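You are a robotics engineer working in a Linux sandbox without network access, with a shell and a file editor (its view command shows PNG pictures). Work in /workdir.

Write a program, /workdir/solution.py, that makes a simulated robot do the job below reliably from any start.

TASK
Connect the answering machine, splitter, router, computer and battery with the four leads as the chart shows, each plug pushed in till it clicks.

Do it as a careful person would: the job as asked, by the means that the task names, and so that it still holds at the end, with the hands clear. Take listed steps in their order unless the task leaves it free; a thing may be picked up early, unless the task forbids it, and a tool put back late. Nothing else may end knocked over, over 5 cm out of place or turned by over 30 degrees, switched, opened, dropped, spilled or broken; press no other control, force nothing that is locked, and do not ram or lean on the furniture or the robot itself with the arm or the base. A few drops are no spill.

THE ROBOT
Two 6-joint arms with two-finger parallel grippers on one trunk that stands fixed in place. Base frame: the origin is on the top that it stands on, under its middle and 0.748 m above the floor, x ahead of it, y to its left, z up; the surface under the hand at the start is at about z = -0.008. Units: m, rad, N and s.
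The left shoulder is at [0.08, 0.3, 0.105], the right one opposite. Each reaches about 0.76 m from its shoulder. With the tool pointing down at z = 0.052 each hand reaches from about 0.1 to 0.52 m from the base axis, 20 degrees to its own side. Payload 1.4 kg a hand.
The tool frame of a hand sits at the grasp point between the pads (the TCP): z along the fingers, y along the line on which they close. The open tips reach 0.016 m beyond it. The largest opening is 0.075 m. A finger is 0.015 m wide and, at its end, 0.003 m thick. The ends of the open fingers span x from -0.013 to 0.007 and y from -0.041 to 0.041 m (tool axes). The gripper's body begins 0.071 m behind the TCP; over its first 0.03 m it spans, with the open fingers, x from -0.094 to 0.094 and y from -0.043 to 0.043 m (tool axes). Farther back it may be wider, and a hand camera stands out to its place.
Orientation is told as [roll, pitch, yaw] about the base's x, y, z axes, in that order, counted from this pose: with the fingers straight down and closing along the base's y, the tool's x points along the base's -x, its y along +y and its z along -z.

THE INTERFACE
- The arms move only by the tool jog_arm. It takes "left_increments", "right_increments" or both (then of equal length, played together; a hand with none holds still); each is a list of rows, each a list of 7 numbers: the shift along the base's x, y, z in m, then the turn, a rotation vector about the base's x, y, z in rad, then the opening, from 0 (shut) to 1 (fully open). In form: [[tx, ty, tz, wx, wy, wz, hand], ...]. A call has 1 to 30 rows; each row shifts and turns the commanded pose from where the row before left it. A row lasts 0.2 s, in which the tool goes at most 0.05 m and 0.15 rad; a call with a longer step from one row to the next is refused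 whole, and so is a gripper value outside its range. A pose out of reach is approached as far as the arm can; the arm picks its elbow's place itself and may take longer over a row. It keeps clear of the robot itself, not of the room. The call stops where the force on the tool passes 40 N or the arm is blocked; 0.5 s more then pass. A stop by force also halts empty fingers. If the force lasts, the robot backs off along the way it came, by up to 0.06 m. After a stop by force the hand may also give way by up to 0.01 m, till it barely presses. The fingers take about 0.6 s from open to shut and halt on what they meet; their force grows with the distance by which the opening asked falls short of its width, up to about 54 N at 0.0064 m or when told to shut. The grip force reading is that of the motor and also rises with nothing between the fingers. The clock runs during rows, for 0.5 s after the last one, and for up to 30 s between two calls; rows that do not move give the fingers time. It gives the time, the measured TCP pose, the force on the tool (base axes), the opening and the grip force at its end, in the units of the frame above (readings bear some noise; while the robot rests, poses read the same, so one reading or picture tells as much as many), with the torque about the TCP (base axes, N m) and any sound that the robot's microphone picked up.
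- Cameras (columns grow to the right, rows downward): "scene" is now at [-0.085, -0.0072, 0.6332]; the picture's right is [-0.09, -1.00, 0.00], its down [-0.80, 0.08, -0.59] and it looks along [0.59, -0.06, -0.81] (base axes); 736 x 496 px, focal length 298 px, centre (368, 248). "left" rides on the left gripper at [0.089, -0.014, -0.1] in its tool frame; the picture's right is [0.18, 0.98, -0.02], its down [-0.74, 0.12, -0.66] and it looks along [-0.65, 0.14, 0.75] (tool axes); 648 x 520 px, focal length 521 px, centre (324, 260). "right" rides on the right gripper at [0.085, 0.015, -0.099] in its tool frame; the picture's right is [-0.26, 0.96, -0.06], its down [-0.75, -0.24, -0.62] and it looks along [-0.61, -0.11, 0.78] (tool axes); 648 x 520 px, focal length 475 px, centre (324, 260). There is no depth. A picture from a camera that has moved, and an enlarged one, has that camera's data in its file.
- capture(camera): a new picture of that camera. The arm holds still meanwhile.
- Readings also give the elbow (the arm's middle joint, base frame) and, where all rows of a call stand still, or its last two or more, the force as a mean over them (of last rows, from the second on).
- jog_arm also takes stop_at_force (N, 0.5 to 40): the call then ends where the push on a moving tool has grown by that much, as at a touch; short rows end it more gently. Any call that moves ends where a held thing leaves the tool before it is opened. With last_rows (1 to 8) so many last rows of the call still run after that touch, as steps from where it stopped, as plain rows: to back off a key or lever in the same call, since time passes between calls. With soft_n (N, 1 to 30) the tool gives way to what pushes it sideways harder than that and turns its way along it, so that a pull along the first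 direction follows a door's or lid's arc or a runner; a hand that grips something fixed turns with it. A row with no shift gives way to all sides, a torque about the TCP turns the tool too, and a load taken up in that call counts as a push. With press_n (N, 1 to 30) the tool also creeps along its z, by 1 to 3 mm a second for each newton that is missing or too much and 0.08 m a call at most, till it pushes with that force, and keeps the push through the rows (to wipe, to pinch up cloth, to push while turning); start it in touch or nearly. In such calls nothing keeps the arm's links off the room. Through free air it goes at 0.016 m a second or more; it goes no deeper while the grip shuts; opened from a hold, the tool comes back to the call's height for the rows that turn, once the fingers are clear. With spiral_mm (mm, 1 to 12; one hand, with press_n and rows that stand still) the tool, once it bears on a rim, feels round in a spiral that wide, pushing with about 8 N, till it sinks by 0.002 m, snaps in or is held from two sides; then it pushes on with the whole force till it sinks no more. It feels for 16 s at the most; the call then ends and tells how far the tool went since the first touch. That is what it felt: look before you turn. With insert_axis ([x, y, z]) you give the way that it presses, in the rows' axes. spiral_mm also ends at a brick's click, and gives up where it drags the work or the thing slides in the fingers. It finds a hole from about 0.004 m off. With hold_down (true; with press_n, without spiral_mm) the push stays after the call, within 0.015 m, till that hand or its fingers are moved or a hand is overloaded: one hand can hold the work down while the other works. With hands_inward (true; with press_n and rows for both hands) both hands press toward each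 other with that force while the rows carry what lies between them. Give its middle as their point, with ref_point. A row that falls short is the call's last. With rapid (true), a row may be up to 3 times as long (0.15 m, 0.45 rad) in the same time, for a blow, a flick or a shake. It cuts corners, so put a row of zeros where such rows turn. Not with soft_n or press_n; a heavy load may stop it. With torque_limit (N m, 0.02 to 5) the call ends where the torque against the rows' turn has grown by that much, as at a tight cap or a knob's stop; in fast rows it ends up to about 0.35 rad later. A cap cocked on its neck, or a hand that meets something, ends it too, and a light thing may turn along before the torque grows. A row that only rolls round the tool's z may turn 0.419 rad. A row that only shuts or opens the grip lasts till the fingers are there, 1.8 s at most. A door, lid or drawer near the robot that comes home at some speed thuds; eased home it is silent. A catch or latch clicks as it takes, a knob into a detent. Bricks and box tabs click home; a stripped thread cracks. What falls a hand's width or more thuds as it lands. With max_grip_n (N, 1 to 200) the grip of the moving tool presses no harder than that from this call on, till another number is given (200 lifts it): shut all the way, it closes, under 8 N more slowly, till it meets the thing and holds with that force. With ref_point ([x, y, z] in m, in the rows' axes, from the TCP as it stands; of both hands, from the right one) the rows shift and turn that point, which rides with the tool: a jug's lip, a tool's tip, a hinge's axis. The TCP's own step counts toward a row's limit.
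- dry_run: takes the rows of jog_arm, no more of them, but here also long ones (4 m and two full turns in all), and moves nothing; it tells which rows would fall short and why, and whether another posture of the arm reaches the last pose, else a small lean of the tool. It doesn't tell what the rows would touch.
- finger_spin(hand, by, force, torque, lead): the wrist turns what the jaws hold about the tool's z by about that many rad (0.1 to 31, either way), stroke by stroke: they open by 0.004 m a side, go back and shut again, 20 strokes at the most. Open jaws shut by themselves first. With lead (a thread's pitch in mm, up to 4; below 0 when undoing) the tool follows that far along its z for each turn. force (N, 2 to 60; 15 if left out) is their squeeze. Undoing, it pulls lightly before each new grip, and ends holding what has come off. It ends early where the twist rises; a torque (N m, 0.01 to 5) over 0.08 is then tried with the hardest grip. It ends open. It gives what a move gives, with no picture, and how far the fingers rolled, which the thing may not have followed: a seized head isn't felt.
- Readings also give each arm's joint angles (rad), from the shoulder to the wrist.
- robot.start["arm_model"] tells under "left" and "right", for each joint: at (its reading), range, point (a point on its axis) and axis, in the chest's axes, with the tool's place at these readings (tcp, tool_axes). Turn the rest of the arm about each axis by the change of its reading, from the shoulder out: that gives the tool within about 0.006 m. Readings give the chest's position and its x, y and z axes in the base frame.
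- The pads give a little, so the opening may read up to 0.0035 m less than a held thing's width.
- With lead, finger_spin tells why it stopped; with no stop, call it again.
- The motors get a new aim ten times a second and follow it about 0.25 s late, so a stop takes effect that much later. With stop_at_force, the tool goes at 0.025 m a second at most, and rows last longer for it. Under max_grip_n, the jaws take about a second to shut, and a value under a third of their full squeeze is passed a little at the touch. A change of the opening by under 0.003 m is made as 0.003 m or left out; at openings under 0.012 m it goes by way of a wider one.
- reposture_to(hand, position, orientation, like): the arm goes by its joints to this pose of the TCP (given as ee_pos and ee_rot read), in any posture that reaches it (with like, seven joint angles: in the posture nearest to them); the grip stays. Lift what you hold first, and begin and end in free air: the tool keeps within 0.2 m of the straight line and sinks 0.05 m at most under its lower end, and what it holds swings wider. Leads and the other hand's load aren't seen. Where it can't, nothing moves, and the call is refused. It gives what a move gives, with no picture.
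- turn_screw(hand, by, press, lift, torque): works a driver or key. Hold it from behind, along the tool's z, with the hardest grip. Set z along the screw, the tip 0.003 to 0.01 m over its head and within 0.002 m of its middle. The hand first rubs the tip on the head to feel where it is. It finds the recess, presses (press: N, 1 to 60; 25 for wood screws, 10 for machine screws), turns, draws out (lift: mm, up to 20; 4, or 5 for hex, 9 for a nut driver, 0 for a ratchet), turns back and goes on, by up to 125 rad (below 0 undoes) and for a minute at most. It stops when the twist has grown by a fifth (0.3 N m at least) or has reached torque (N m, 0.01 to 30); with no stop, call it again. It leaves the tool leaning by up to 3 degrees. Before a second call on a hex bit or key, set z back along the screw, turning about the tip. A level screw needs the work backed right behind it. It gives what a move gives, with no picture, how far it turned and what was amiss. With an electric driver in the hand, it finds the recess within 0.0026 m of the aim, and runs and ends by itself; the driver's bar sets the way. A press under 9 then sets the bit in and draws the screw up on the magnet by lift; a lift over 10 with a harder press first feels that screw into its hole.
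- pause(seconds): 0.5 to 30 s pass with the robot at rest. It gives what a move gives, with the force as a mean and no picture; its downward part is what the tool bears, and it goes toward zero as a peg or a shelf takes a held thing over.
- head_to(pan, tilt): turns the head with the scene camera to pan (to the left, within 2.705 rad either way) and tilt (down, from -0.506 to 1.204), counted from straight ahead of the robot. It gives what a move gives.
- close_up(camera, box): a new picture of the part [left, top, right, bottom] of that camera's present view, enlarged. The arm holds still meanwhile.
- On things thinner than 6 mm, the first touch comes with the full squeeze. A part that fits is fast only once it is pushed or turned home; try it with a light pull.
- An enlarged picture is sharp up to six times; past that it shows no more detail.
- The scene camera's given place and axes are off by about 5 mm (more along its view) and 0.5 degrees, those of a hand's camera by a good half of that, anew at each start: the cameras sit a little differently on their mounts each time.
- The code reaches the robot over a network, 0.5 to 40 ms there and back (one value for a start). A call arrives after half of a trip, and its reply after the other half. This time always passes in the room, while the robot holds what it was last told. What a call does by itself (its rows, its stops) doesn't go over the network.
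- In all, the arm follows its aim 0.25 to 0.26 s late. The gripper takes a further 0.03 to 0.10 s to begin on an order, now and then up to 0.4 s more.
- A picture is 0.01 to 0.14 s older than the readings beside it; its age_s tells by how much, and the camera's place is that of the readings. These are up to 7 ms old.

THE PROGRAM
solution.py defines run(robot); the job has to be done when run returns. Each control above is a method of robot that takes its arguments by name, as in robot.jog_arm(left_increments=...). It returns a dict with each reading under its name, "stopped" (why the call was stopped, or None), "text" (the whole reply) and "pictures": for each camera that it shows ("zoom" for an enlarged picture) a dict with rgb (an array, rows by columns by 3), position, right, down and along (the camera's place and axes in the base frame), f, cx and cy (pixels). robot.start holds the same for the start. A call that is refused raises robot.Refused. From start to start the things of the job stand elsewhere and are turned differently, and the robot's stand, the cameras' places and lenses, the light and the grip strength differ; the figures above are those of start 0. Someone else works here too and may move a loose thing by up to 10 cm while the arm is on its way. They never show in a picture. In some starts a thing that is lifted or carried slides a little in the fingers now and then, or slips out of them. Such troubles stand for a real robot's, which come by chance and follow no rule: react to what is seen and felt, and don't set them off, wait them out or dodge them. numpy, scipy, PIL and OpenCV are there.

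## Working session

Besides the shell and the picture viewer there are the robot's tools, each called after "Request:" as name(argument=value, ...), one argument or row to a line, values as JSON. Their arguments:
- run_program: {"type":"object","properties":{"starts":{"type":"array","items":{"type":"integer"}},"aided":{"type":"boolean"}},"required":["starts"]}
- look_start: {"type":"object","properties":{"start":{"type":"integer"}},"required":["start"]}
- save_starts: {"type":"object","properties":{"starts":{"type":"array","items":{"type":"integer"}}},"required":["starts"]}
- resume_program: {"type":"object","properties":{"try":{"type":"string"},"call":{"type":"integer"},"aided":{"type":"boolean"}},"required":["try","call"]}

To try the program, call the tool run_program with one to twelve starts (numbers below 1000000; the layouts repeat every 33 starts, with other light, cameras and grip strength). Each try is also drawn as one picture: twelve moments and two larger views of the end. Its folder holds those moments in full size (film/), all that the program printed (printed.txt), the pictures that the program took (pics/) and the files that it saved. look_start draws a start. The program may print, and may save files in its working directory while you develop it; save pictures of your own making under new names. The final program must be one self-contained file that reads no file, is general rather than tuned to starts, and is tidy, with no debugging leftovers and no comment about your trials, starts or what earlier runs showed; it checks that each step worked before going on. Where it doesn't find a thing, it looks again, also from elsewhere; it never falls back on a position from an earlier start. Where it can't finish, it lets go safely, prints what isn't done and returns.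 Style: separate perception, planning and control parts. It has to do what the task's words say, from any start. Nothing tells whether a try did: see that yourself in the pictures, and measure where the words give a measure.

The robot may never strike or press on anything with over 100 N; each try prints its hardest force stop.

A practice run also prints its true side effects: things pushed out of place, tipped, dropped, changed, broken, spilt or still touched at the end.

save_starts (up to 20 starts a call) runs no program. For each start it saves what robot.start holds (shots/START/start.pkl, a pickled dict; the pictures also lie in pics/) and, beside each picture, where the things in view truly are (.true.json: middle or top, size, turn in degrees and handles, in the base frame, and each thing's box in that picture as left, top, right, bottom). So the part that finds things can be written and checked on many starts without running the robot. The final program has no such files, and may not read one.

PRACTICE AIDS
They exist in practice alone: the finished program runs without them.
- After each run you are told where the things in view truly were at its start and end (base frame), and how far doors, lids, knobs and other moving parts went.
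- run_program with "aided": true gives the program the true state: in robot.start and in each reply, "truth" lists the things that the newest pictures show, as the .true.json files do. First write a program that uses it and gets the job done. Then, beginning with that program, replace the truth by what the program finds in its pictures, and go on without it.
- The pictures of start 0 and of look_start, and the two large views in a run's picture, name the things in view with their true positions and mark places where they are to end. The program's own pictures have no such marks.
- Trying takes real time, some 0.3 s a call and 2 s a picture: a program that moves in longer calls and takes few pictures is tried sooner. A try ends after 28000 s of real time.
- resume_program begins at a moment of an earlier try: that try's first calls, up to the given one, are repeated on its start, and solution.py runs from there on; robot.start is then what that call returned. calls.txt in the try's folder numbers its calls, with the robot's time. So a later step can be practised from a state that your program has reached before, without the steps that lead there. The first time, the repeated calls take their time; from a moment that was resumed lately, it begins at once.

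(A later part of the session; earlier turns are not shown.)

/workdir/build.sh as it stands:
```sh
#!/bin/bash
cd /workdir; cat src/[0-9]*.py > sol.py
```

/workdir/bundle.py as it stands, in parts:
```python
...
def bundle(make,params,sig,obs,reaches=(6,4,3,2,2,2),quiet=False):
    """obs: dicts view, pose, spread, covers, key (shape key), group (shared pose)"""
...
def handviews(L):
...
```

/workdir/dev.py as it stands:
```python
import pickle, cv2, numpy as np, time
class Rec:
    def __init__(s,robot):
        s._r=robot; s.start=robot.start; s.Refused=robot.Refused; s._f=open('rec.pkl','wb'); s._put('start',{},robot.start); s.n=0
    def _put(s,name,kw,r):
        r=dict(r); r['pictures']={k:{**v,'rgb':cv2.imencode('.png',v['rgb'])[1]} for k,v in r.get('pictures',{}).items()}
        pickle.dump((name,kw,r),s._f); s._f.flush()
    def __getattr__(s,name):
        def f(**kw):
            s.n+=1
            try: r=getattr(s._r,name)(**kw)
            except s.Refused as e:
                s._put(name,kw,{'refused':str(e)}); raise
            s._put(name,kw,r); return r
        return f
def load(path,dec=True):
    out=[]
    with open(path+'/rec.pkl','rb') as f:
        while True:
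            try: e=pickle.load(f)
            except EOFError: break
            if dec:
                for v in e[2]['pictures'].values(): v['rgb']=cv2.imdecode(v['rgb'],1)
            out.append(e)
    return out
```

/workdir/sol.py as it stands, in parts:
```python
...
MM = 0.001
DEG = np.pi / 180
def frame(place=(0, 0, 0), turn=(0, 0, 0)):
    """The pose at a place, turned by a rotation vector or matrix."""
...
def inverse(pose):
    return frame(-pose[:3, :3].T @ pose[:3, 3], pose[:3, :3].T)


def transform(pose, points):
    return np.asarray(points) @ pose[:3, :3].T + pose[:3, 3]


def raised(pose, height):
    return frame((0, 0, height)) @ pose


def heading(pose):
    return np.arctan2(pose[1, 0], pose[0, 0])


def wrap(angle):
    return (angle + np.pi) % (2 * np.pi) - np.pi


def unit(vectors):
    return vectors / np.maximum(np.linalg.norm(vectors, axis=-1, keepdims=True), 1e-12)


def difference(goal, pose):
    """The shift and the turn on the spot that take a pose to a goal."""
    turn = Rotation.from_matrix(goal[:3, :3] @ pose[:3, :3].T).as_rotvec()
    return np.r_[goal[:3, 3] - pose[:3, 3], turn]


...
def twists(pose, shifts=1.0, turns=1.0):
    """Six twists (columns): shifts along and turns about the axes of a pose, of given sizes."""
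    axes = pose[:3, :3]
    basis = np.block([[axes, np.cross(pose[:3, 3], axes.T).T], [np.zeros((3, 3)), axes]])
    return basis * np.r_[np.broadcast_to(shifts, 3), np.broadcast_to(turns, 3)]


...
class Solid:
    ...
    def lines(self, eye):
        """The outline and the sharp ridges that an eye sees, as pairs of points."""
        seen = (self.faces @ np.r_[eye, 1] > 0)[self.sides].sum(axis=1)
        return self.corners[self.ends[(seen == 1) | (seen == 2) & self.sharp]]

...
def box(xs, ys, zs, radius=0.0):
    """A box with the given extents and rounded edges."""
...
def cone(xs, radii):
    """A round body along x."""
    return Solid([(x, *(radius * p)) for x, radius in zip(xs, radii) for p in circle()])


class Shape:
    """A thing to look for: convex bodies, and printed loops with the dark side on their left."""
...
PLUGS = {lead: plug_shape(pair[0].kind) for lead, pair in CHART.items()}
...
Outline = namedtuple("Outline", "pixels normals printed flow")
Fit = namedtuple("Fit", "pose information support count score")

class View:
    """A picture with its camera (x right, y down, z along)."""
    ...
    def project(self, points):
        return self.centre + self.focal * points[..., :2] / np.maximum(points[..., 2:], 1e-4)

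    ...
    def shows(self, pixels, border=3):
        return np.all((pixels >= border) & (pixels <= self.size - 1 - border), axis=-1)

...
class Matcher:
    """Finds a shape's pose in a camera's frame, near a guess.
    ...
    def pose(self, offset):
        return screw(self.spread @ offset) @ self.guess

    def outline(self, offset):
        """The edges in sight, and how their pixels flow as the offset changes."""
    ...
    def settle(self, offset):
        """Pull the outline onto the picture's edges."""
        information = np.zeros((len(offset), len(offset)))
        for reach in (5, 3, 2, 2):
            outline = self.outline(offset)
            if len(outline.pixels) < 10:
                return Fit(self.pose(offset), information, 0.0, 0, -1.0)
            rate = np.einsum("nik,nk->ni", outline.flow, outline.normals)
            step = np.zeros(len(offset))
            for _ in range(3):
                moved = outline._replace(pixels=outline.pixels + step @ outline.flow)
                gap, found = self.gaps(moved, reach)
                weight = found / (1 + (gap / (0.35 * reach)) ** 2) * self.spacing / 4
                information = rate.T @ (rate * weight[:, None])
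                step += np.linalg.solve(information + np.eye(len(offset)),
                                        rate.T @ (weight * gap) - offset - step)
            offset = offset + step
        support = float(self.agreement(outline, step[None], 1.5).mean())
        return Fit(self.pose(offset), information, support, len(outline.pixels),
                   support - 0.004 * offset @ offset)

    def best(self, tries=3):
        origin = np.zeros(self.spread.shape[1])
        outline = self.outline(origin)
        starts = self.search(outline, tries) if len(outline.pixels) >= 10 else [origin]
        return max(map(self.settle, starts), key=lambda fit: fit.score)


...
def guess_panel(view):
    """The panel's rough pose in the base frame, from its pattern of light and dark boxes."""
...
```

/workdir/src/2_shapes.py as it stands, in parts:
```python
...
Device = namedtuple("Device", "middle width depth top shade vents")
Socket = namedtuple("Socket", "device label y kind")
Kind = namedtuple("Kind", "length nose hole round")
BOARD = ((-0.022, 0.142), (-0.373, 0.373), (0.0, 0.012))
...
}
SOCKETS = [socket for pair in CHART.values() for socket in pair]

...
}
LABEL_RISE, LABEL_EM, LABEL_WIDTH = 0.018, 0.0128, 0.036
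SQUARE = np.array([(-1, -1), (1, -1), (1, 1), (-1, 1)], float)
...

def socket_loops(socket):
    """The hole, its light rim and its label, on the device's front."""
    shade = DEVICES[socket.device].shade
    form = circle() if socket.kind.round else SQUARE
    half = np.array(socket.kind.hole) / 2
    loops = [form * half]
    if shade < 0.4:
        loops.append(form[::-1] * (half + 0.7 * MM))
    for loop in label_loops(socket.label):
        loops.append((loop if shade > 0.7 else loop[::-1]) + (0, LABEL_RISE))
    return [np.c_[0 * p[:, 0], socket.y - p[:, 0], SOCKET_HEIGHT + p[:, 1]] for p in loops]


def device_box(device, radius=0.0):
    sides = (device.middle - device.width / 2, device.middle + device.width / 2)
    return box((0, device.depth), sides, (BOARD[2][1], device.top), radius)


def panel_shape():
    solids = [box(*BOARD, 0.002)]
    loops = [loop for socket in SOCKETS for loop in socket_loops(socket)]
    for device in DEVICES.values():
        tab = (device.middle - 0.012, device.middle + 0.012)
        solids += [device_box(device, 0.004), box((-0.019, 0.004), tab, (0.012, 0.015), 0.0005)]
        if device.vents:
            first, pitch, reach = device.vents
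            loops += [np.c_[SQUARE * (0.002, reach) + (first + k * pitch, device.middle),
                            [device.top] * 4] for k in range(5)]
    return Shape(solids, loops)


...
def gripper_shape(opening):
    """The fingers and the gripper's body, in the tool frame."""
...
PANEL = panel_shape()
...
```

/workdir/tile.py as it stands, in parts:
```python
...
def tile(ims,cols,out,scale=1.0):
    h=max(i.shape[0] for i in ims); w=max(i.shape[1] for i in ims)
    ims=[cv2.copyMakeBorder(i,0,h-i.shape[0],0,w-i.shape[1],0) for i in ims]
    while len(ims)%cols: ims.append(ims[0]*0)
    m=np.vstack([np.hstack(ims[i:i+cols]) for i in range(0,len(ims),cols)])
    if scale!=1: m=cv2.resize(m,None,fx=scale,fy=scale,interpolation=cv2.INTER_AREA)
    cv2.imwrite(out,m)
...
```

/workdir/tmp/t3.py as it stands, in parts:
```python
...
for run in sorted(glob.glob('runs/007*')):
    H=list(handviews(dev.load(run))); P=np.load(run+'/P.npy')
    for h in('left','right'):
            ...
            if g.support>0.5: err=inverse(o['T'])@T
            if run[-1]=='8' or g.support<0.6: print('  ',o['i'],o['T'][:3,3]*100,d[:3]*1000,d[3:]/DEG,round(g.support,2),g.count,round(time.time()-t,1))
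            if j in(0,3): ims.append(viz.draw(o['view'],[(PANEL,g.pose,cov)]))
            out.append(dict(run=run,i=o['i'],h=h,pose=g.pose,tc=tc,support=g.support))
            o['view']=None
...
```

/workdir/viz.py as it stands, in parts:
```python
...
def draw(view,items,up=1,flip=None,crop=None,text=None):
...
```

```bash
cd /workdir; python3 - <<'E'
import re
s=open('src/2_shapes.py').read()
a=s.index('BOARD = '); b=s.index('SOCKETS = [')
s=s[:a]+'''BOARD = ((-0.022, 0.134), (-0.3714, 0.3714), (0.0005, 0.012))
DEVICES = {
    "answering machine": Device(0.276, 0.140, 0.115, 0.078, 0.25, None),
    "splitter": Device(0.1355, 0.0952, 0.070, 0.078, 0.9, None),
    "router": Device(-0.0121, 0.1554, 0.115, 0.078, 1.0, (0.058, 0.00985, 0.056)),
    "computer": Device(-0.1677, 0.1102, 0.110, 0.078, 0.55, (0.0553, 0.00945, 0.0397)),
    "battery": Device(-0.2961, 0.0996, 0.120, 0.0868, 0.15, None),
}
PHONE = Kind(0.012, (0.0097, 0.0066), (0.0110, 0.0077), False)
NETWORK = Kind(0.013, (0.0117, 0.0080), (0.0131, 0.0090), False)
POWER = Kind(0.010, (0.0055, 0.0055), (0.0065, 0.0065), True)
SOCKET_FRONT, SOCKET_HEIGHT, SOCKET_RIM = -0.0007, 0.046, 0.0009
CHART = {
    "white": (Socket("answering machine", "LINE", 0.2560, PHONE),
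              Socket("splitter", "PHONE", 0.1578, PHONE)),
    "grey": (Socket("splitter", "MODEM", 0.1136, PHONE),
             Socket("router", "DSL", 0.0380, PHONE)),
    "yellow": (Socket("router", "LAN", -0.0121, NETWORK),
               Socket("computer", "LAN", -0.1676, NETWORK)),
    "black": (Socket("router", "POWER", -0.0622, POWER),
              Socket("battery", "OUTPUT", -0.2760, POWER)),
}
'''+s[b:]
s=s.replace('0.018, 0.0128, 0.036','0.0177, 0.0128, 0.036').replace('half + 0.7 * MM','half + SOCKET_RIM')
s=s.replace('return [np.c_[0 * p[:, 0], socket.y - p[:, 0], SOCKET_HEIGHT + p[:, 1]] for p in loops]','return [transform(mouth(socket), loop @ [(0, -1, 0), (0, 0, 1)]) for loop in loops]')
s=s.replace('def socket_loops','''def mouth(socket):
    """The socket's mouth in the panel frame; a plug that is home has this pose."""
    return frame((SOCKET_FRONT, socket.y, SOCKET_HEIGHT))


def socket_loops''')
s=s.replace('device_box(device, 0.004), box((-0.019, 0.004), tab, (0.012, 0.015), 0.0005)','device_box(device, 0.0028), box((-0.0183, 0.004), tab, (0.012, 0.0147), 0.0005)').replace('(BOARD[2][1], device.top), radius','(0.0125, device.top), radius')
open('src/2_shapes.py','w').write(s)
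s=open('tmp/t3.py').read()
s=s.replace("H=list(handviews(dev.load(run))); P=np.load(run+'/P.npy')","""L=dev.load(run); H=list(handviews(L)); P=np.load(run+'/P.npy')
    v=View([e for e in L if e[0]=='close_up'][0][2]['pictures']['zoom']); G=inverse(v.stated)@P
    P=v.stated@Matcher(v,PANEL,G,twists(G,0.005,0.01)).best().pose; print(difference(P,np.eye(4))*1000); P=frame(P[:3,3],(0,0,heading(P)))""").replace("run[-1]=='8' or ","").replace("support=g.support)","support=g.support,T=T,M=o['T'],q=o['q'],info=g.information)")
open('tmp/t3.py','w').write(s)
E
./build.sh; python3 tmp/t3.py; cat > tmp/t5.py <<'E'
import sys,time,glob; sys.path.insert(0,'/workdir')
from bundle import *
import dev,viz,pickle,kin
from scipy.optimize import least_squares
np.set_printoptions(precision=1,suppress=True,linewidth=200)
F=pickle.load(open('tmp/handfits.pkl','rb'))
for run in sorted(glob.glob('runs/007*')):
    st=dev.load(run,False)[0][2]
    for h in('left','right'):
        k=kin.Kin(st,h); O=[f for f in F if f['run']==run and f['h']==h]
        D=np.array([difference(f['T'],f['M']) for f in O])/([MM]*3+[DEG]*3)
        def res(x,raw=False):
            r=np.array([difference(f['T'],frame(x[6:9])@k.fk(f['q']+x[:6])@inverse(k.fk(f['q']))@f['M']@frame(x[9:12])) for f in O])/([MM]*3+[DEG]*3)
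            return r if raw else np.r_[(r*[1,1,1,3,3,3]).ravel(),x/([.03]*6+[.006]*3+[.002]*3)]
        x=least_squares(res,np.zeros(12)).x
        print(run,h,'raw',D.mean(0),D.std(0),'dq',x[:6]/DEG,x[6:]/MM,'res',res(x,1).std(0))
        if run[-2:]=='t0' and h=='right': print(np.c_[D,res(x,1)])
E
python3 tmp/t5.py
```

```text
[419.4  50.5  -7.   -5.4   3.3  71.9]
runs/007_start0 left (0.6125779747962952, 553, np.float64(0.5877010159724887))
runs/007_start0 right (0.6832070350646973, 496, np.float64(0.6262471414082819))
   66 [38.7 -1.6  4. ] [-9.   4.5  6.8] [ 2.9 -2.5 -1.4] 0.6 1381 0.4
[416.2 112.1 -11.9  -5.2   2.  -11.4]
runs/007_start20 left (0.5243141055107117, 566, np.float64(0.4437188805684779))
runs/007_start20 right (0.5352221727371216, 537, np.float64(0.4966764425819258))
[410.3 -48.6  -8.9  -2.4   5.  -51.3]
runs/007_start8 left (0.6002990007400513, 502, np.float64(0.5925802673548111))
runs/007_start8 right (0.6257642507553101, 504, np.float64(0.6015750069162203))
runs/007_start0 left raw [-1.9  2.6 -3.7  3.   3.4 -4. ] [2.6 3.6 2.  1.1 0.4 0.2] dq [-1.1  1.3 -0.7  2.9 -0.7 -5.2] [ 5.8 -9.6  0.7  0.7 -0.4 -1.9] res [0.5 1.  0.5 0.2 0.5 0.3]
runs/007_start0 right raw [-7.5  3.2  6.3  2.6 -2.7 -1.7] [2.5 2.8 1.7 0.6 0.4 0.2] dq [ 0.5  0.8 -0.1 -4.   0.5  2.3] [-15.7 -10.8   6.5   1.3   0.1  -2.5] res [0.4 0.5 0.5 0.2 0.1 0.1]
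[[ -2.   -3.7   6.9   1.2  -3.5  -2.1  -0.    0.1   0.5   0.3  -0.3  -0.3]
 [ -3.1  -2.5   9.6   1.6  -3.4  -1.7  -0.1   1.3   0.8   0.3  -0.2   0. ]
 [ -4.9   0.7   5.9   1.8  -3.2  -2.   -0.1  -0.1   0.8  -0.   -0.4  -0.2]
 [ -5.8   1.6   8.6   2.5  -3.   -1.5  -0.4   0.6   0.7   0.2  -0.1   0.2]
 [ -7.    4.8   4.8   2.7  -2.8  -1.8   0.1  -0.2   0.    0.1  -0.1  -0.1]
 [ -8.8   4.1   7.    2.9  -2.5  -1.6  -0.5   0.    0.2  -0.    0.    0.1]
 [ -7.8   3.3   6.6   3.   -2.5  -1.8   0.7  -0.8  -0.2   0.    0.   -0.1]
 [ -8.2   3.7   6.7   2.8  -2.5  -1.7   0.2  -0.4  -0.1  -0.1   0.    0. ]
 [ -9.    4.5   6.8   2.9  -2.5  -1.4  -0.7   0.4   0.1   0.    0.    0.3]
 [ -8.1   3.4   7.    2.9  -2.6  -1.7   0.2  -0.6   0.1  -0.1  -0.   -0. ]
 [ -8.    3.3   6.8   2.9  -2.6  -1.7   0.3  -0.8   0.   -0.1  -0.1   0. ]
 [ -8.5   3.8   7.    3.   -2.5  -1.6  -0.1  -0.2   0.2   0.    0.    0.1]
 [ -7.    6.1   3.3   2.7  -2.9  -2.    0.7   0.1  -0.4   0.1  -0.2  -0.2]
 [-10.3   5.6   5.6   3.   -2.2  -1.7  -0.5   0.5  -0.4  -0.2   0.2  -0. ]
 [-10.4   5.6   3.1   2.8  -2.3  -1.9   0.2  -0.5  -1.1  -0.3  -0.1  -0.1]
 [-11.8   6.2   4.4   3.2  -2.2  -1.6  -0.6   0.3  -1.   -0.2   0.    0.1]]
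runs/007_start20 left raw [ 3.8 -7.5 -4.  -0.8 -2.6  0.8] [1.7 4.2 1.4 0.9 0.4 0.2] dq [ 0.3  0.7 -0.1 -3.3  0.6  0.9] [-7.  -2.7 -4.3  0.9  0.4 -1.2] res [0.4 0.6 0.4 0.1 0.3 0.2]
runs/007_start20 right raw [ -2.6  -1.3 -11.4   4.4   2.5  -1.9] [1.3 1.  2.6 0.3 1.6 0.6] dq [-1.6  1.9  0.4 -3.3 -4.7  1.6] [ -7.8 -12.1   1.    0.4   1.3  -1.8] res [0.8 0.6 0.9 0.1 1.1 0.2]
runs/007_start8 left raw [-0.3 -3.4 -5.5  1.1  0.2  0.4] [0.6 0.7 0.9 0.2 0.2 0.1] dq [ 0.5  0.9  0.5 -0.2  0.9  0.7] [ 3.4 -4.3  1.3  0.8  0.6 -1.2] res [0.4 0.6 0.3 0.1 0.2 0.2]
runs/007_start8 right raw [-2.9 -9.2 -5.4  1.3  2.1 -1.5] [1.4 1.9 1.8 0.8 0.8 0.4] dq [-0.9  1.   1.1 -0.7 -2.2  1.4] [ 2.  -8.8  4.3  0.8  0.  -1.9] res [0.5 0.7 0.6 0.2 0.6 0.2]
```

```bash
cd /workdir; cat > tmp/t6.py <<'E'
import sys,time,glob; sys.path.insert(0,'/workdir')
from bundle import *
import dev,viz,pickle,functools
np.set_printoptions(precision=2,suppress=True,linewidth=200)
p=dict(L=26,W=13,H=12,r=2,bl=10,b0=2.8,b1=4.2,pl=12,pw=9.7,ph=6.6,nl=13,nw=11.7,nh=8,ol=10,ow=5.5)
def make(p,key):
    q={k:v*MM for k,v in p.items()}; both=np.array([-.5,.5])
    body=box((-q['L'],0),both*q['W'],both*q['H'],q['r']); boot=cone((-q['L']-q['bl'],MM-q['L']),(q['b0'],q['b1']))
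    k={'white':'p','grey':'p','yellow':'n','black':'o'}[key]
    nose=cone((0,q['ol']),[q['ow']/2]*2) if k=='o' else box((0,q[k+'l']),both*q[k+'w'],both*q[k+'h'])
    return Shape([body,nose,boot])
obs=[]
F=pickle.load(open('tmp/handfits.pkl','rb'))
for run in sorted(glob.glob('runs/007*')):
    L=dev.load(run); H={o['i']:o for o in handviews(L)}; last=None
    tr=[t for t in [e for e in L if e[0]=='capture'][0][2]['truth'] if 'plug' in t['name']]
    for f in F:
        if f['run']==run:
            o=H[f['i']]; v=o['view']
            if last is not None and np.linalg.norm(o['T'][:3,3]-last)<0.01: continue
            last=o['T'][:3,3]; cov=[(gripper_shape(o['open']),f['tc'],0.0015)]
            for t in tr:
                lead=t['name'].split()[0]
                W=f['T']@inverse(f['tc'])@f['pose']
                G=f['tc']@inverse(f['T'])@frame([*t['centre'][:2],W[2,3]+.006],(0,0,(t['yaw']+90)*DEG))@frame((.012,0,0))
                if v.shows(v.project(transform(G,[(0.015,0,0),(-.035,0,0)]))).all():
                    g=Matcher(v,PLUGS[lead],G,twists(G,(.006,.006,.0003),(.01,.01,.02)),cov).best()
                    if g.support>.4: obs.append(dict(view=v,pose=g.pose,spread=twists(g.pose,(.003,.003,.0005),(.01,.01,.02)),covers=cov,key=lead))
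            v.__dict__.pop('edge_distances',0)
print(len(obs))
p=bundle(make,p,{k:2 for k in p},obs,(8,6,4,3,2,2))
viz.tile([viz.draw(o['view'],[(make(p,o['key']),o['pose'],o['covers'])],up=1.5,crop=(*o['view'].project(transform(o['pose'],(-.012,0,0))),80)) for o in obs[:18]],6,'tmp/t.png')
E
python3 tmp/t6.py
```

```text
41
8 [0.99 0.78]
6 [0.99 0.46]
4 [0.99 0.39]
3 [0.98 0.34]
2 [0.97 0.29]
2 [0.96 0.28]
L=26.11±0.09 W=13.16±0.05 H=11.96±0.11 r=2.03±0.10 bl=10.07±0.07 b0=2.84±0.02 b1=4.22±0.04 pl=11.38±0.14 pw=9.68±0.09 ph=6.14±0.20 nl=11.08±0.09 nw=11.79±0.05 nh=7.90±0.12 ol=8.87±0.37 ow=3.48±0.47
```

View /workdir/tmp/t.png

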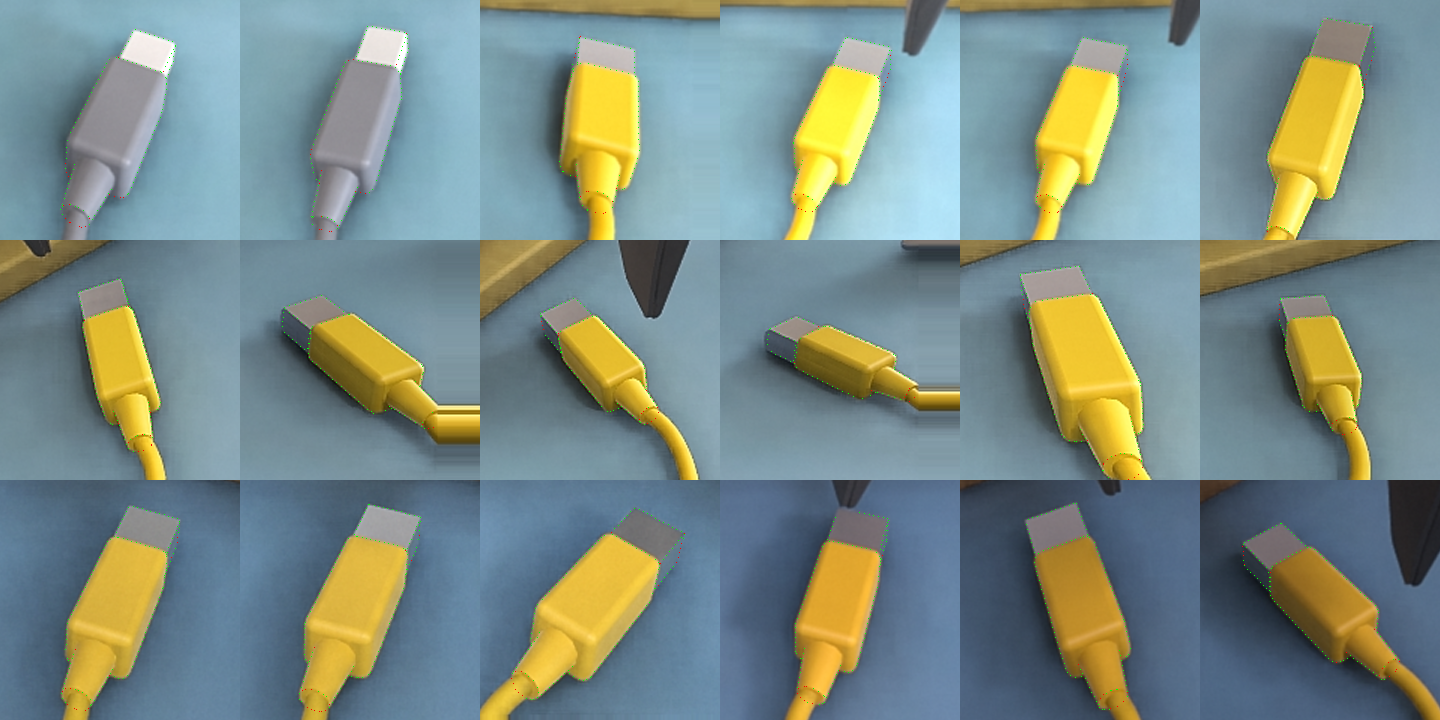

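```bash
cd /workdir; sed -i 's/PHONE = Kind(0.012, (0.0097, 0.0066)/PHONE = Kind(0.011, (0.0096, 0.0064)/; s/NETWORK = Kind(0.013, (0.0117, 0.0080)/NETWORK = Kind(0.011, (0.0117, 0.0079)/; s/POWER = Kind(0.010,/POWER = Kind(0.009,/' src/2_shapes.py
cat > src/5_kin.py <<'E'
# ======================================================================================
# Planning: the arms' reach
# ======================================================================================

HANDS = {"left": 1, "right": -1}
JOINTS = [0, 1, 3, 4, 5, 6]
FINGERS_DOWN = np.diag([-1.0, 1.0, -1.0])
FULL_OPENING = 0.075


def tool_pose(place, lean=0.0, yaw=0.0, roll=0.0):
    """The tool at a place, its fingers swung forward from straight down by `lean`."""
    return frame(place, Rotation.from_euler("xyz", (roll, -lean, yaw)).as_matrix() @ FINGERS_DOWN)


class Chain:
    """An arm's kinematics, from the model that the robot gives of itself."""

    def __init__(self, start, hand):
        model = start["arm_model"][hand]
        chest = frame(start["chest position"], np.transpose(start["chest axes"]))
        self.rest = np.array(model["at"])[JOINTS]
        self.low, self.high = np.array(model["range"])[JOINTS].T
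        self.points = transform(chest, np.array(model["point"])[JOINTS])
        self.axes = unit(np.array(model["axis"])[JOINTS] @ chest[:3, :3].T)
        turn = Rotation.from_matrix(np.transpose(model["tool_axes"])).as_matrix()
        self.tool = chest @ frame(model["tcp"], turn)

    def forward(self, angles):
        """The tool's pose, and a point on each joint's axis with that axis."""
        motion, points, axes = np.eye(4), [], []
        for point, axis, angle in zip(self.points, self.axes, angles - self.rest):
            points.append(transform(motion, point))
            axes.append(motion[:3, :3] @ axis)
            turn = cv2.Rodrigues(axis * angle)[0]
            motion = motion @ frame(point - turn @ point, turn)
        return motion @ self.tool, np.array(points), np.array(axes)

    def solve(self, pose, angles=None, margin=0.0):
        """Joint angles, a margin inside their ranges, that put the tool at a pose; or None."""
        if angles is None:
            offset = pose[:3, 3] - self.points[0]
            swing = np.arctan2(offset[1], offset[0])
            angles = self.rest.copy()
            angles[0] = swing * np.sign(self.axes[0, 2])
            angles[5] = wrap(heading(pose) + np.pi - swing) * np.sign(self.axes[5, 2])
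        weights = np.array([1, 1, 1, 0.2, 0.2, 0.2])
        for _ in range(20):
            tool, points, axes = self.forward(angles)
            miss = difference(pose, tool) * weights
            if np.linalg.norm(miss) < 0.02 * MM:
                return angles
            rate = np.c_[np.cross(axes, tool[:3, 3] - points), axes] * weights
            step = np.linalg.solve(rate @ rate.T + 1e-5 * np.eye(6), rate @ miss)
            angles = np.clip(angles + step * min(1, 0.5 / np.abs(step).max()),
                             self.low + margin, self.high - margin)
        return None


class Calibration:
    """A Kalman filter on where a hand truly is, for what its motors read.

    Its state: offsets of the six joints, a shift of the arm's foot, a shift of the tool, and a
    twist of slack that is forgotten as the hand moves on.
    """

    SIZES = np.r_[np.array([1.2, 1.2, 1.0, 3.0, 3.0, 3.0]) * DEG, [8 * MM] * 3, [2 * MM] * 3,
                  [0.8 * MM] * 3, [0.45 * DEG] * 3]
    SLACK = np.arange(18) >= 12

    def __init__(self, chain):
        self.chain = chain
        self.state = np.zeros(len(self.SIZES))
        self.covariance = np.diag(self.SIZES ** 2)
        # The joints' offsets turn the hand far more than they shift it.
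        rate = self.rate(chain.rest)[:3]
        shared = self.covariance @ rate.T
        self.covariance -= shared @ np.linalg.solve(rate @ shared + 1e-4 * np.eye(3), shared.T)

    def error(self, angles, state=None):
        """The true tool's pose in the frame of the tool as read."""
        state = self.state if state is None else state
        true = frame(state[6:9]) @ self.chain.forward(angles + state[:6])[0]
        return inverse(self.chain.forward(angles)[0]) @ true @ frame(state[9:12] + state[12:15],
                                                                     state[15:])

    def rate(self, angles):
        back = inverse(self.error(angles))
        return np.transpose([difference(back @ self.error(angles, self.state + step), np.eye(4))
                             for step in 1e-5 * np.eye(len(self.state))]) / 1e-5

    def spread(self, angles):
        """Twists in the tool's frame, one standard deviation long, by which it may be off."""
        rate = self.rate(angles)
        return np.linalg.cholesky(rate @ self.covariance @ rate.T)

    def moved(self, step):
        kept = 0.93 * np.exp(-np.linalg.norm(step[:3]) / 0.08 - np.linalg.norm(step[3:]) / 0.6)
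        keep = np.where(self.SLACK, kept, 1.0)
        self.state = self.state * keep
        self.covariance = (self.covariance * np.outer(keep, keep)
                           + np.diag((1 - keep ** 2) * self.SIZES ** 2))

    def observe(self, angles, offset, information):
        """Take in that the tool was seen at an offset, in units of its spread."""
        gain = np.linalg.solve(self.spread(angles), self.rate(angles) @ self.covariance).T
        self.state = self.state + gain @ offset
        learnt = np.eye(6) - np.linalg.inv(np.eye(6) + information)
        self.covariance = self.covariance - gain @ learnt @ gain.T


E
cat > src/7_arm.py <<'E'
# ======================================================================================
# Control: one arm with its camera
# ======================================================================================


class Setback(Exception):
    """A step did not work; the job takes stock and tries again."""


class Link:
    """The robot, with its newest readings."""

    def __init__(self, robot):
        self.robot = robot
        self.readings = robot.start

    def act(self, control, **arguments):
        try:
            self.readings = getattr(self.robot, control)(**arguments)
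        except self.robot.Refused as refusal:
            raise Setback(f"{control} was refused: {refusal}") from refusal
        return self.readings

    def look(self, camera):
        return View(self.robot.capture(camera=camera)["pictures"][camera])

    def look_closely(self, camera, whole, middle, zoom):
        """An enlarged picture around a pixel of the camera's whole view."""
        half = whole.size / zoom / 2
        middle = np.clip(middle, half, whole.size - half)
        window = [int(round(side)) for side in np.r_[middle - half, middle + half]]
        return View(self.robot.close_up(camera=camera, box=window)["pictures"]["zoom"])


class Arm:
    """Moves a hand to true poses, and keeps its calibration up by looking at the panel."""

    def __init__(self, link, hand):
        self.link, self.hand, self.side = link, hand, HANDS[hand]
        self.chain = Chain(link.robot.start, hand)
        self.calibration = Calibration(self.chain)
        self.asked_opening = min(self.read("opening"), FULL_OPENING)
        self.whole_view = link.look(hand)
        self.tool_in_camera = inverse(self.whole_view.stated) @ self.pose_read

    def read(self, name):
        return self.link.readings[f"{self.hand}_{name}"]

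    @property
    def angles(self):
        return np.array(self.read("joint angles"))[JOINTS]

    @property
    def pose_read(self):
        roll, pitch, yaw = self.read("ee_rot")
        return tool_pose(self.read("ee_pos"), -pitch, yaw, roll)

    @property
    def pose(self):
        return self.pose_read @ self.calibration.error(self.angles)

    @property
    def to_camera(self):
        return self.tool_in_camera @ inverse(self.pose)

    def reading_for(self, goal):
        """What the motors will read with the hand truly at a goal."""
        reading = goal @ inverse(self.calibration.error(self.angles))
        for _ in range(2):
            angles = self.chain.solve(reading)
            if angles is not None:
                reading = goal @ inverse(self.calibration.error(angles))
        return reading

    def jog(self, steps, **options):
        before = self.pose_read
        rows = [[*map(float, step), self.asked_opening / FULL_OPENING] for step in steps]
        reply = self.link.act("jog_arm", **{f"{self.hand}_increments": rows}, **options)
        self.calibration.moved(difference(self.pose_read, before))
        return reply

    def move(self, *goals, speed=0.15, **options):
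        """Go through some poses, in straight lines."""
        steps, at = [], self.pose_read
        for reading in map(self.reading_for, goals):
            way = difference(reading, at)
            count = 1 + int(max(np.linalg.norm(way[:3]) / (0.2 * speed),
                                np.linalg.norm(way[3:]) / 0.13))
            steps += [way / count] * count
            at = reading
        for first in range(0, len(steps), 30):
            reply = self.jog(steps[first:first + 30], **options)
            if reply["stopped"]:
                raise Setback(f"the {self.hand} arm was stopped: {reply['stopped']}")

    def settle(self, goal, tolerance, tries=8):
        """Work off what friction leaves between the hand and a goal."""
        reading = self.reading_for(goal)
        for _ in range(tries):
            miss = difference(reading, self.pose_read)
            if np.all(np.abs(miss[:3]) < tolerance) and np.linalg.norm(miss[3:]) < 0.7 * DEG:
                return
            count = 1 + int(max(np.linalg.norm(miss[:3]) / 0.008, np.linalg.norm(miss[3:]) / 0.05))
            self.jog([0.8 * miss / count] * count + [np.zeros(6)])

    def grip(self, opening, **options):
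        self.asked_opening = opening
        return self.jog([np.zeros(6)] * 2, **options)

    def fingers(self, margin=1.2 * MM):
        """The gripper, as something that covers part of the hand's pictures."""
        return gripper_shape(self.read("opening")), self.tool_in_camera, margin

    def find_fingers(self):
        """Measure how the camera sits on the hand, from the fingers' outline."""
        view = self.link.look(self.hand)
        guess = inverse(view.stated) @ self.pose_read
        roots = Shape([box((-0.1, 0.02), (-0.1, 0.1), (-0.12, -0.045))]), guess, 0
        fit = Matcher(view, gripper_shape(self.read("opening")), guess,
                      twists(np.eye(4), 3.5 * MM, 0.25 * DEG), [roots]).best()
        self.tool_in_camera = fit.pose
        return fit

    def find_panel(self, view, panel, covers=()):
        """Correct the calibration by where the panel shows in a picture."""
        spread = -twists(self.tool_in_camera) @ self.calibration.spread(self.angles)
        fit = Matcher(view, PANEL, self.to_camera @ panel, spread, [self.fingers(), *covers]).best()
        if fit.support > 0.5 and fit.count > 100:
            self.calibration.observe(self.angles, fit.offset, fit.information / 10)
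        return fit


E
python3 - <<'E'
s=open('/workdir/src/3_fit.py').read()
s=s.replace('"pose information support','"pose offset information support').replace('Fit(self.pose(offset), information','Fit(self.pose(offset), offset, information')
open('/workdir/src/3_fit.py','w').write(s)
E
./build.sh
cat > hooks.py <<'E'
"""dev only: logs calls and fits, saves overlays"""
import sys,os,cv2,numpy as np,sol,viz,dev
from sol import *
np.set_printoptions(precision=1,suppress=True,linewidth=220)
LOG=None
def log(*a): print(*a,file=LOG)
def fmt(T):
    return f"{T[:3,3]*1000} {Rotation.from_matrix(T[:3,:3]).as_euler('xyz',degrees=True)}"
def install(robot):
    global LOG
    LOG=open('log.txt','w',buffering=1); sys.stdout=LOG; os.makedirs('dbg',exist_ok=True)
    rec=dev.Rec(robot)
    jog=Arm.jog
    def jog2(s,steps,**o):
        r=jog(s,steps,**o); h=s.hand
        ex={k:v for k,v in r.items() if not k.startswith(('left_','right_','left joints','right joints','chest','head','text','truth','pict','time_s')) and v is not None}
        log(f" #{rec.n} {r['time_s']} {h[0]} d{np.sum(steps,0)[:3]*1000}",fmt(s.pose@frame(turn=FINGERS_DOWN)),'F',np.array(r[h+'_force']),'op',round(r[h+'_opening']*1000,1),r[h+'_finger_force'],{k:v for k,v in o.items() if k!='insert_axis'} or '',ex or '')
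        return r
    Arm.jog=jog2
    best=Matcher.best; cnt=[0]
    def best2(s,*a,**k):
        f=best(s,*a,**k); cnt[0]+=1
        name='panel' if s.shape is PANEL else 'grip' if len(s.shape.solids)==5 else 'plug'
        if s.view.size[0] not in(648,736): return f
        log(f"  fit#{rec.n} {name} sup {f.support:.2f} n {f.count} off {f.offset}")
        crop=None; up=1
        if name=='plug':
            c=transform(f.pose,(-.012,0,0)); r=0.03*s.view.focal/c[2]; crop=(*np.clip(s.view.project(c),0,s.view.size-1),r); up=150/r
        cv2.imwrite(f'dbg/{rec.n:03d}_{cnt[0]}_{name}.jpg',viz.draw(s.view,[(s.shape,f.pose,s.covers)],up=up,crop=crop,text=f'{rec.n} {f.support:.2f}'),[1,95,cv2.IMWRITE_JPEG_SAMPLING_FACTOR,cv2.IMWRITE_JPEG_SAMPLING_FACTOR_444])
        return f
    Matcher.best=best2
    return rec
E
cat > e1.py <<'E'
from hooks import *
import pickle
def begin(robot):
    rec=install(robot); link=Link(rec); arms={h:Arm(link,h) for h in HANDS}
    for a in arms.values():
        a.mid=tool_pose([0.3,0.4*a.side,0.15],0.4,0.4*a.side); a.park=tool_pose([0.05,0.6*a.side,0.15],0.5,1.6*a.side)
        a.move(tool_pose([0.25,0.3*a.side,0.11],0.0,0)); a.grip(0.045); a.find_fingers(); a.move(a.mid,a.park)
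    link.act('head_to',pan=0,tilt=1.0); r=rec.capture(camera='scene'); v=View(r['pictures']['scene'])
    G=inverse(v.stated)@guess_panel(v); f=Matcher(v,PANEL,G,twists(G,0.008,(.01,.01,.02))).best(); P=v.stated@f.pose
    P=frame(P[:3,3],(0,0,heading(P))); log('P',fmt(P))
    return rec,link,arms,P,r['truth']
def truthpose(t,P): return frame([*t['centre'][:2],P[2,3]+.006],(0,0,(t['yaw']+90)*DEG))@frame((.013,0,0))
def pick(a,link,P,lead,plug,lean=0.5,back=0.022,touch=False,up=0.0095):
    GR=tool_pose((-back,0,up),lean); a.asked_opening=0.036
    for h in(0.05,0.02):
        a.move(raised(plug@GR,h)); a.settle(raised(plug@GR,h),0.003)
        v=link.look(a.hand); a.find_panel(v,P); G=a.to_camera@plug
        f=Matcher(v,PLUGS[lead],G,twists(G,(.006,.006,.001),(.01,.01,.05)),[a.fingers()]).best(); plug=inverse(a.to_camera)@f.pose; log('plug',fmt(plug))
    plug=frame(plug[:3,3],(0,0,heading(plug)))
    a.asked_opening=0.024
    a.move(raised(plug@GR,0.003),speed=0.04); a.settle(raised(plug@GR,0.001),0.001)
    if touch:
        for i in range(12): a.jog([np.array([0,0,-.001,0,0,0]),np.zeros(6),np.zeros(6)])
        v=link.look(a.hand); a.find_panel(v,P); log(fmt(inverse(P)@a.pose))
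        a.jog([np.array([0,0,.008,0,0,0])])
    else: a.settle(plug@GR,0.0007,3)
    hold=inverse(a.pose)@plug; log('hold0',fmt(GR@hold))
    a.grip(0); a.move(raised(a.pose,0.05),speed=0.08)
    return inhand(a,link,lead,inverse(GR),GR),GR
def inhand(a,link,lead,hold,GR,s=1):
    G=a.tool_in_camera@hold
    v=link.look_closely(a.hand,a.whole_view,a.whole_view.project(transform(G,(-.005,0,0))),3)
    f=Matcher(v,PLUGS[lead],G,s*twists(G@frame((-.017,0,0)),(.002,.0005,.001),(.01,.05,.01)),[a.fingers(0.0003)]).best()
    hold=inverse(a.tool_in_camera)@f.pose; log('hold',fmt(GR@hold)); return hold
def align(a,link,P,lead,sock,hold,off=(0,0)):
    M=P@mouth(sock); L=sock.kind.length
    g=lambda d:M@frame((-L-d,*off))@inverse(hold)
    a.move(g(0.025),speed=0.1)
    for d in (0.008,0.003,0.003):
        a.jog([np.zeros(6)])
        v=link.look(a.hand); a.find_panel(v,P,[(PLUGS[lead],a.tool_in_camera@hold,0.001)]); log('tip',fmt(inverse(M)@a.pose@hold@frame((L,0,0))))
        a.settle(g(d),(0.001,0.0004,0.0004))
    log('tip',fmt(inverse(M)@a.pose@hold@frame((L,0,0))))
    return M
E
cat > solution.py <<'E'
import sys; sys.path.insert(0,'/workdir')
from e1 import *
def run(robot):
    rec,link,arms,P,truth=begin(robot)
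    a=arms['left']; lead='grey'; sock=CHART[lead][0]
    a.move(a.mid,P@tool_pose((-0.1,0.14,0.08),0.4)); a.jog([np.zeros(6)]); a.find_panel(link.look('left'),P)
    t=[t for t in truth if t['name']=='grey phone plug'][0]
    hold,GR=pick(a,link,P,lead,truthpose(t,P),touch=True)
    M=align(a,link,P,lead,sock,hold)
    hold=inhand(a,link,lead,hold,GR)
    r=a.jog([np.zeros(6)]*5,press_n=28,spiral_mm=4,insert_axis=M[:3,0].tolist())
    log(r['text'])
    v=link.look(a.hand); a.find_panel(v,P,[(PLUGS[lead],a.tool_in_camera@hold,0.001)]); hold=inhand(a,link,lead,hold,GR); log('end',fmt(inverse(M)@a.pose@hold))
    a.grip(0.025); a.move(raised(a.pose,0.03)@frame((0.01,0,0)),speed=0.05); link.look('left')
    a.move(a.mid); link.look('scene')
E
```

```text
(no output)
```

Request:
run_program(
  starts=[0],
  aided=true,
)

```text
start 0: the program ran to its end; ended at 84 s after 66 calls; force stops 0; side effects: none; picture: runs/008_start0/film.png
truly, at the start (base frame, m): white phone lead middle [0.171, 0.247, -0.004]; white phone plug middle [0.241, 0.251, -0.002], turned -139.0 degrees; white phone plug middle [0.239, 0.131, -0.001], turned -134.0 degrees; grey phone lead middle [0.218, 0.136, -0.005]; grey phone plug middle [0.319, 0.178, -0.002], turned -101.0 degrees; grey phone plug middle [0.297, 0.06, -0.002], turned -101.0 degrees; yellow network lead middle [0.251, -0.025, -0.005]; yellow network plug middle [0.355, 0.01, -0.002], turned -104.0 degrees; yellow network plug middle [0.325, -0.106, -0.002], turned -104.0 degrees; black power lead middle [0.224, -0.301, -0.005]; black power plug middle [0.325, -0.202, -0.002], turned -61.0 degrees; black power plug middle [0.299, -0.37, -0.002], turned -87.0 degrees; wiring chart middle [0.669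, 0.009, 0.16], turned -86.0 degrees
truly, at the end (base frame, m): white phone lead middle [0.174, 0.248, -0.005]; white phone plug middle [0.241, 0.251, -0.002], turned -139.0 degrees; white phone plug middle [0.25, 0.139, -0.001], turned -127.0 degrees; grey phone lead middle [0.257, 0.132, 0.005]; grey phone plug middle [0.393, 0.169, 0.039], turned -91.0 degrees; grey phone plug middle [0.297, 0.06, -0.002], turned -101.0 degrees; yellow network lead middle [0.251, -0.025, -0.005]; yellow network plug middle [0.355, 0.01, -0.002], turned -104.0 degrees; yellow network plug middle [0.325, -0.106, -0.002], turned -104.0 degrees; black power lead middle [0.224, -0.301, -0.005]; black power plug middle [0.325, -0.202, -0.002], turned -61.0 degrees; black power plug middle [0.299, -0.37, -0.002], turned -87.0 degrees
```

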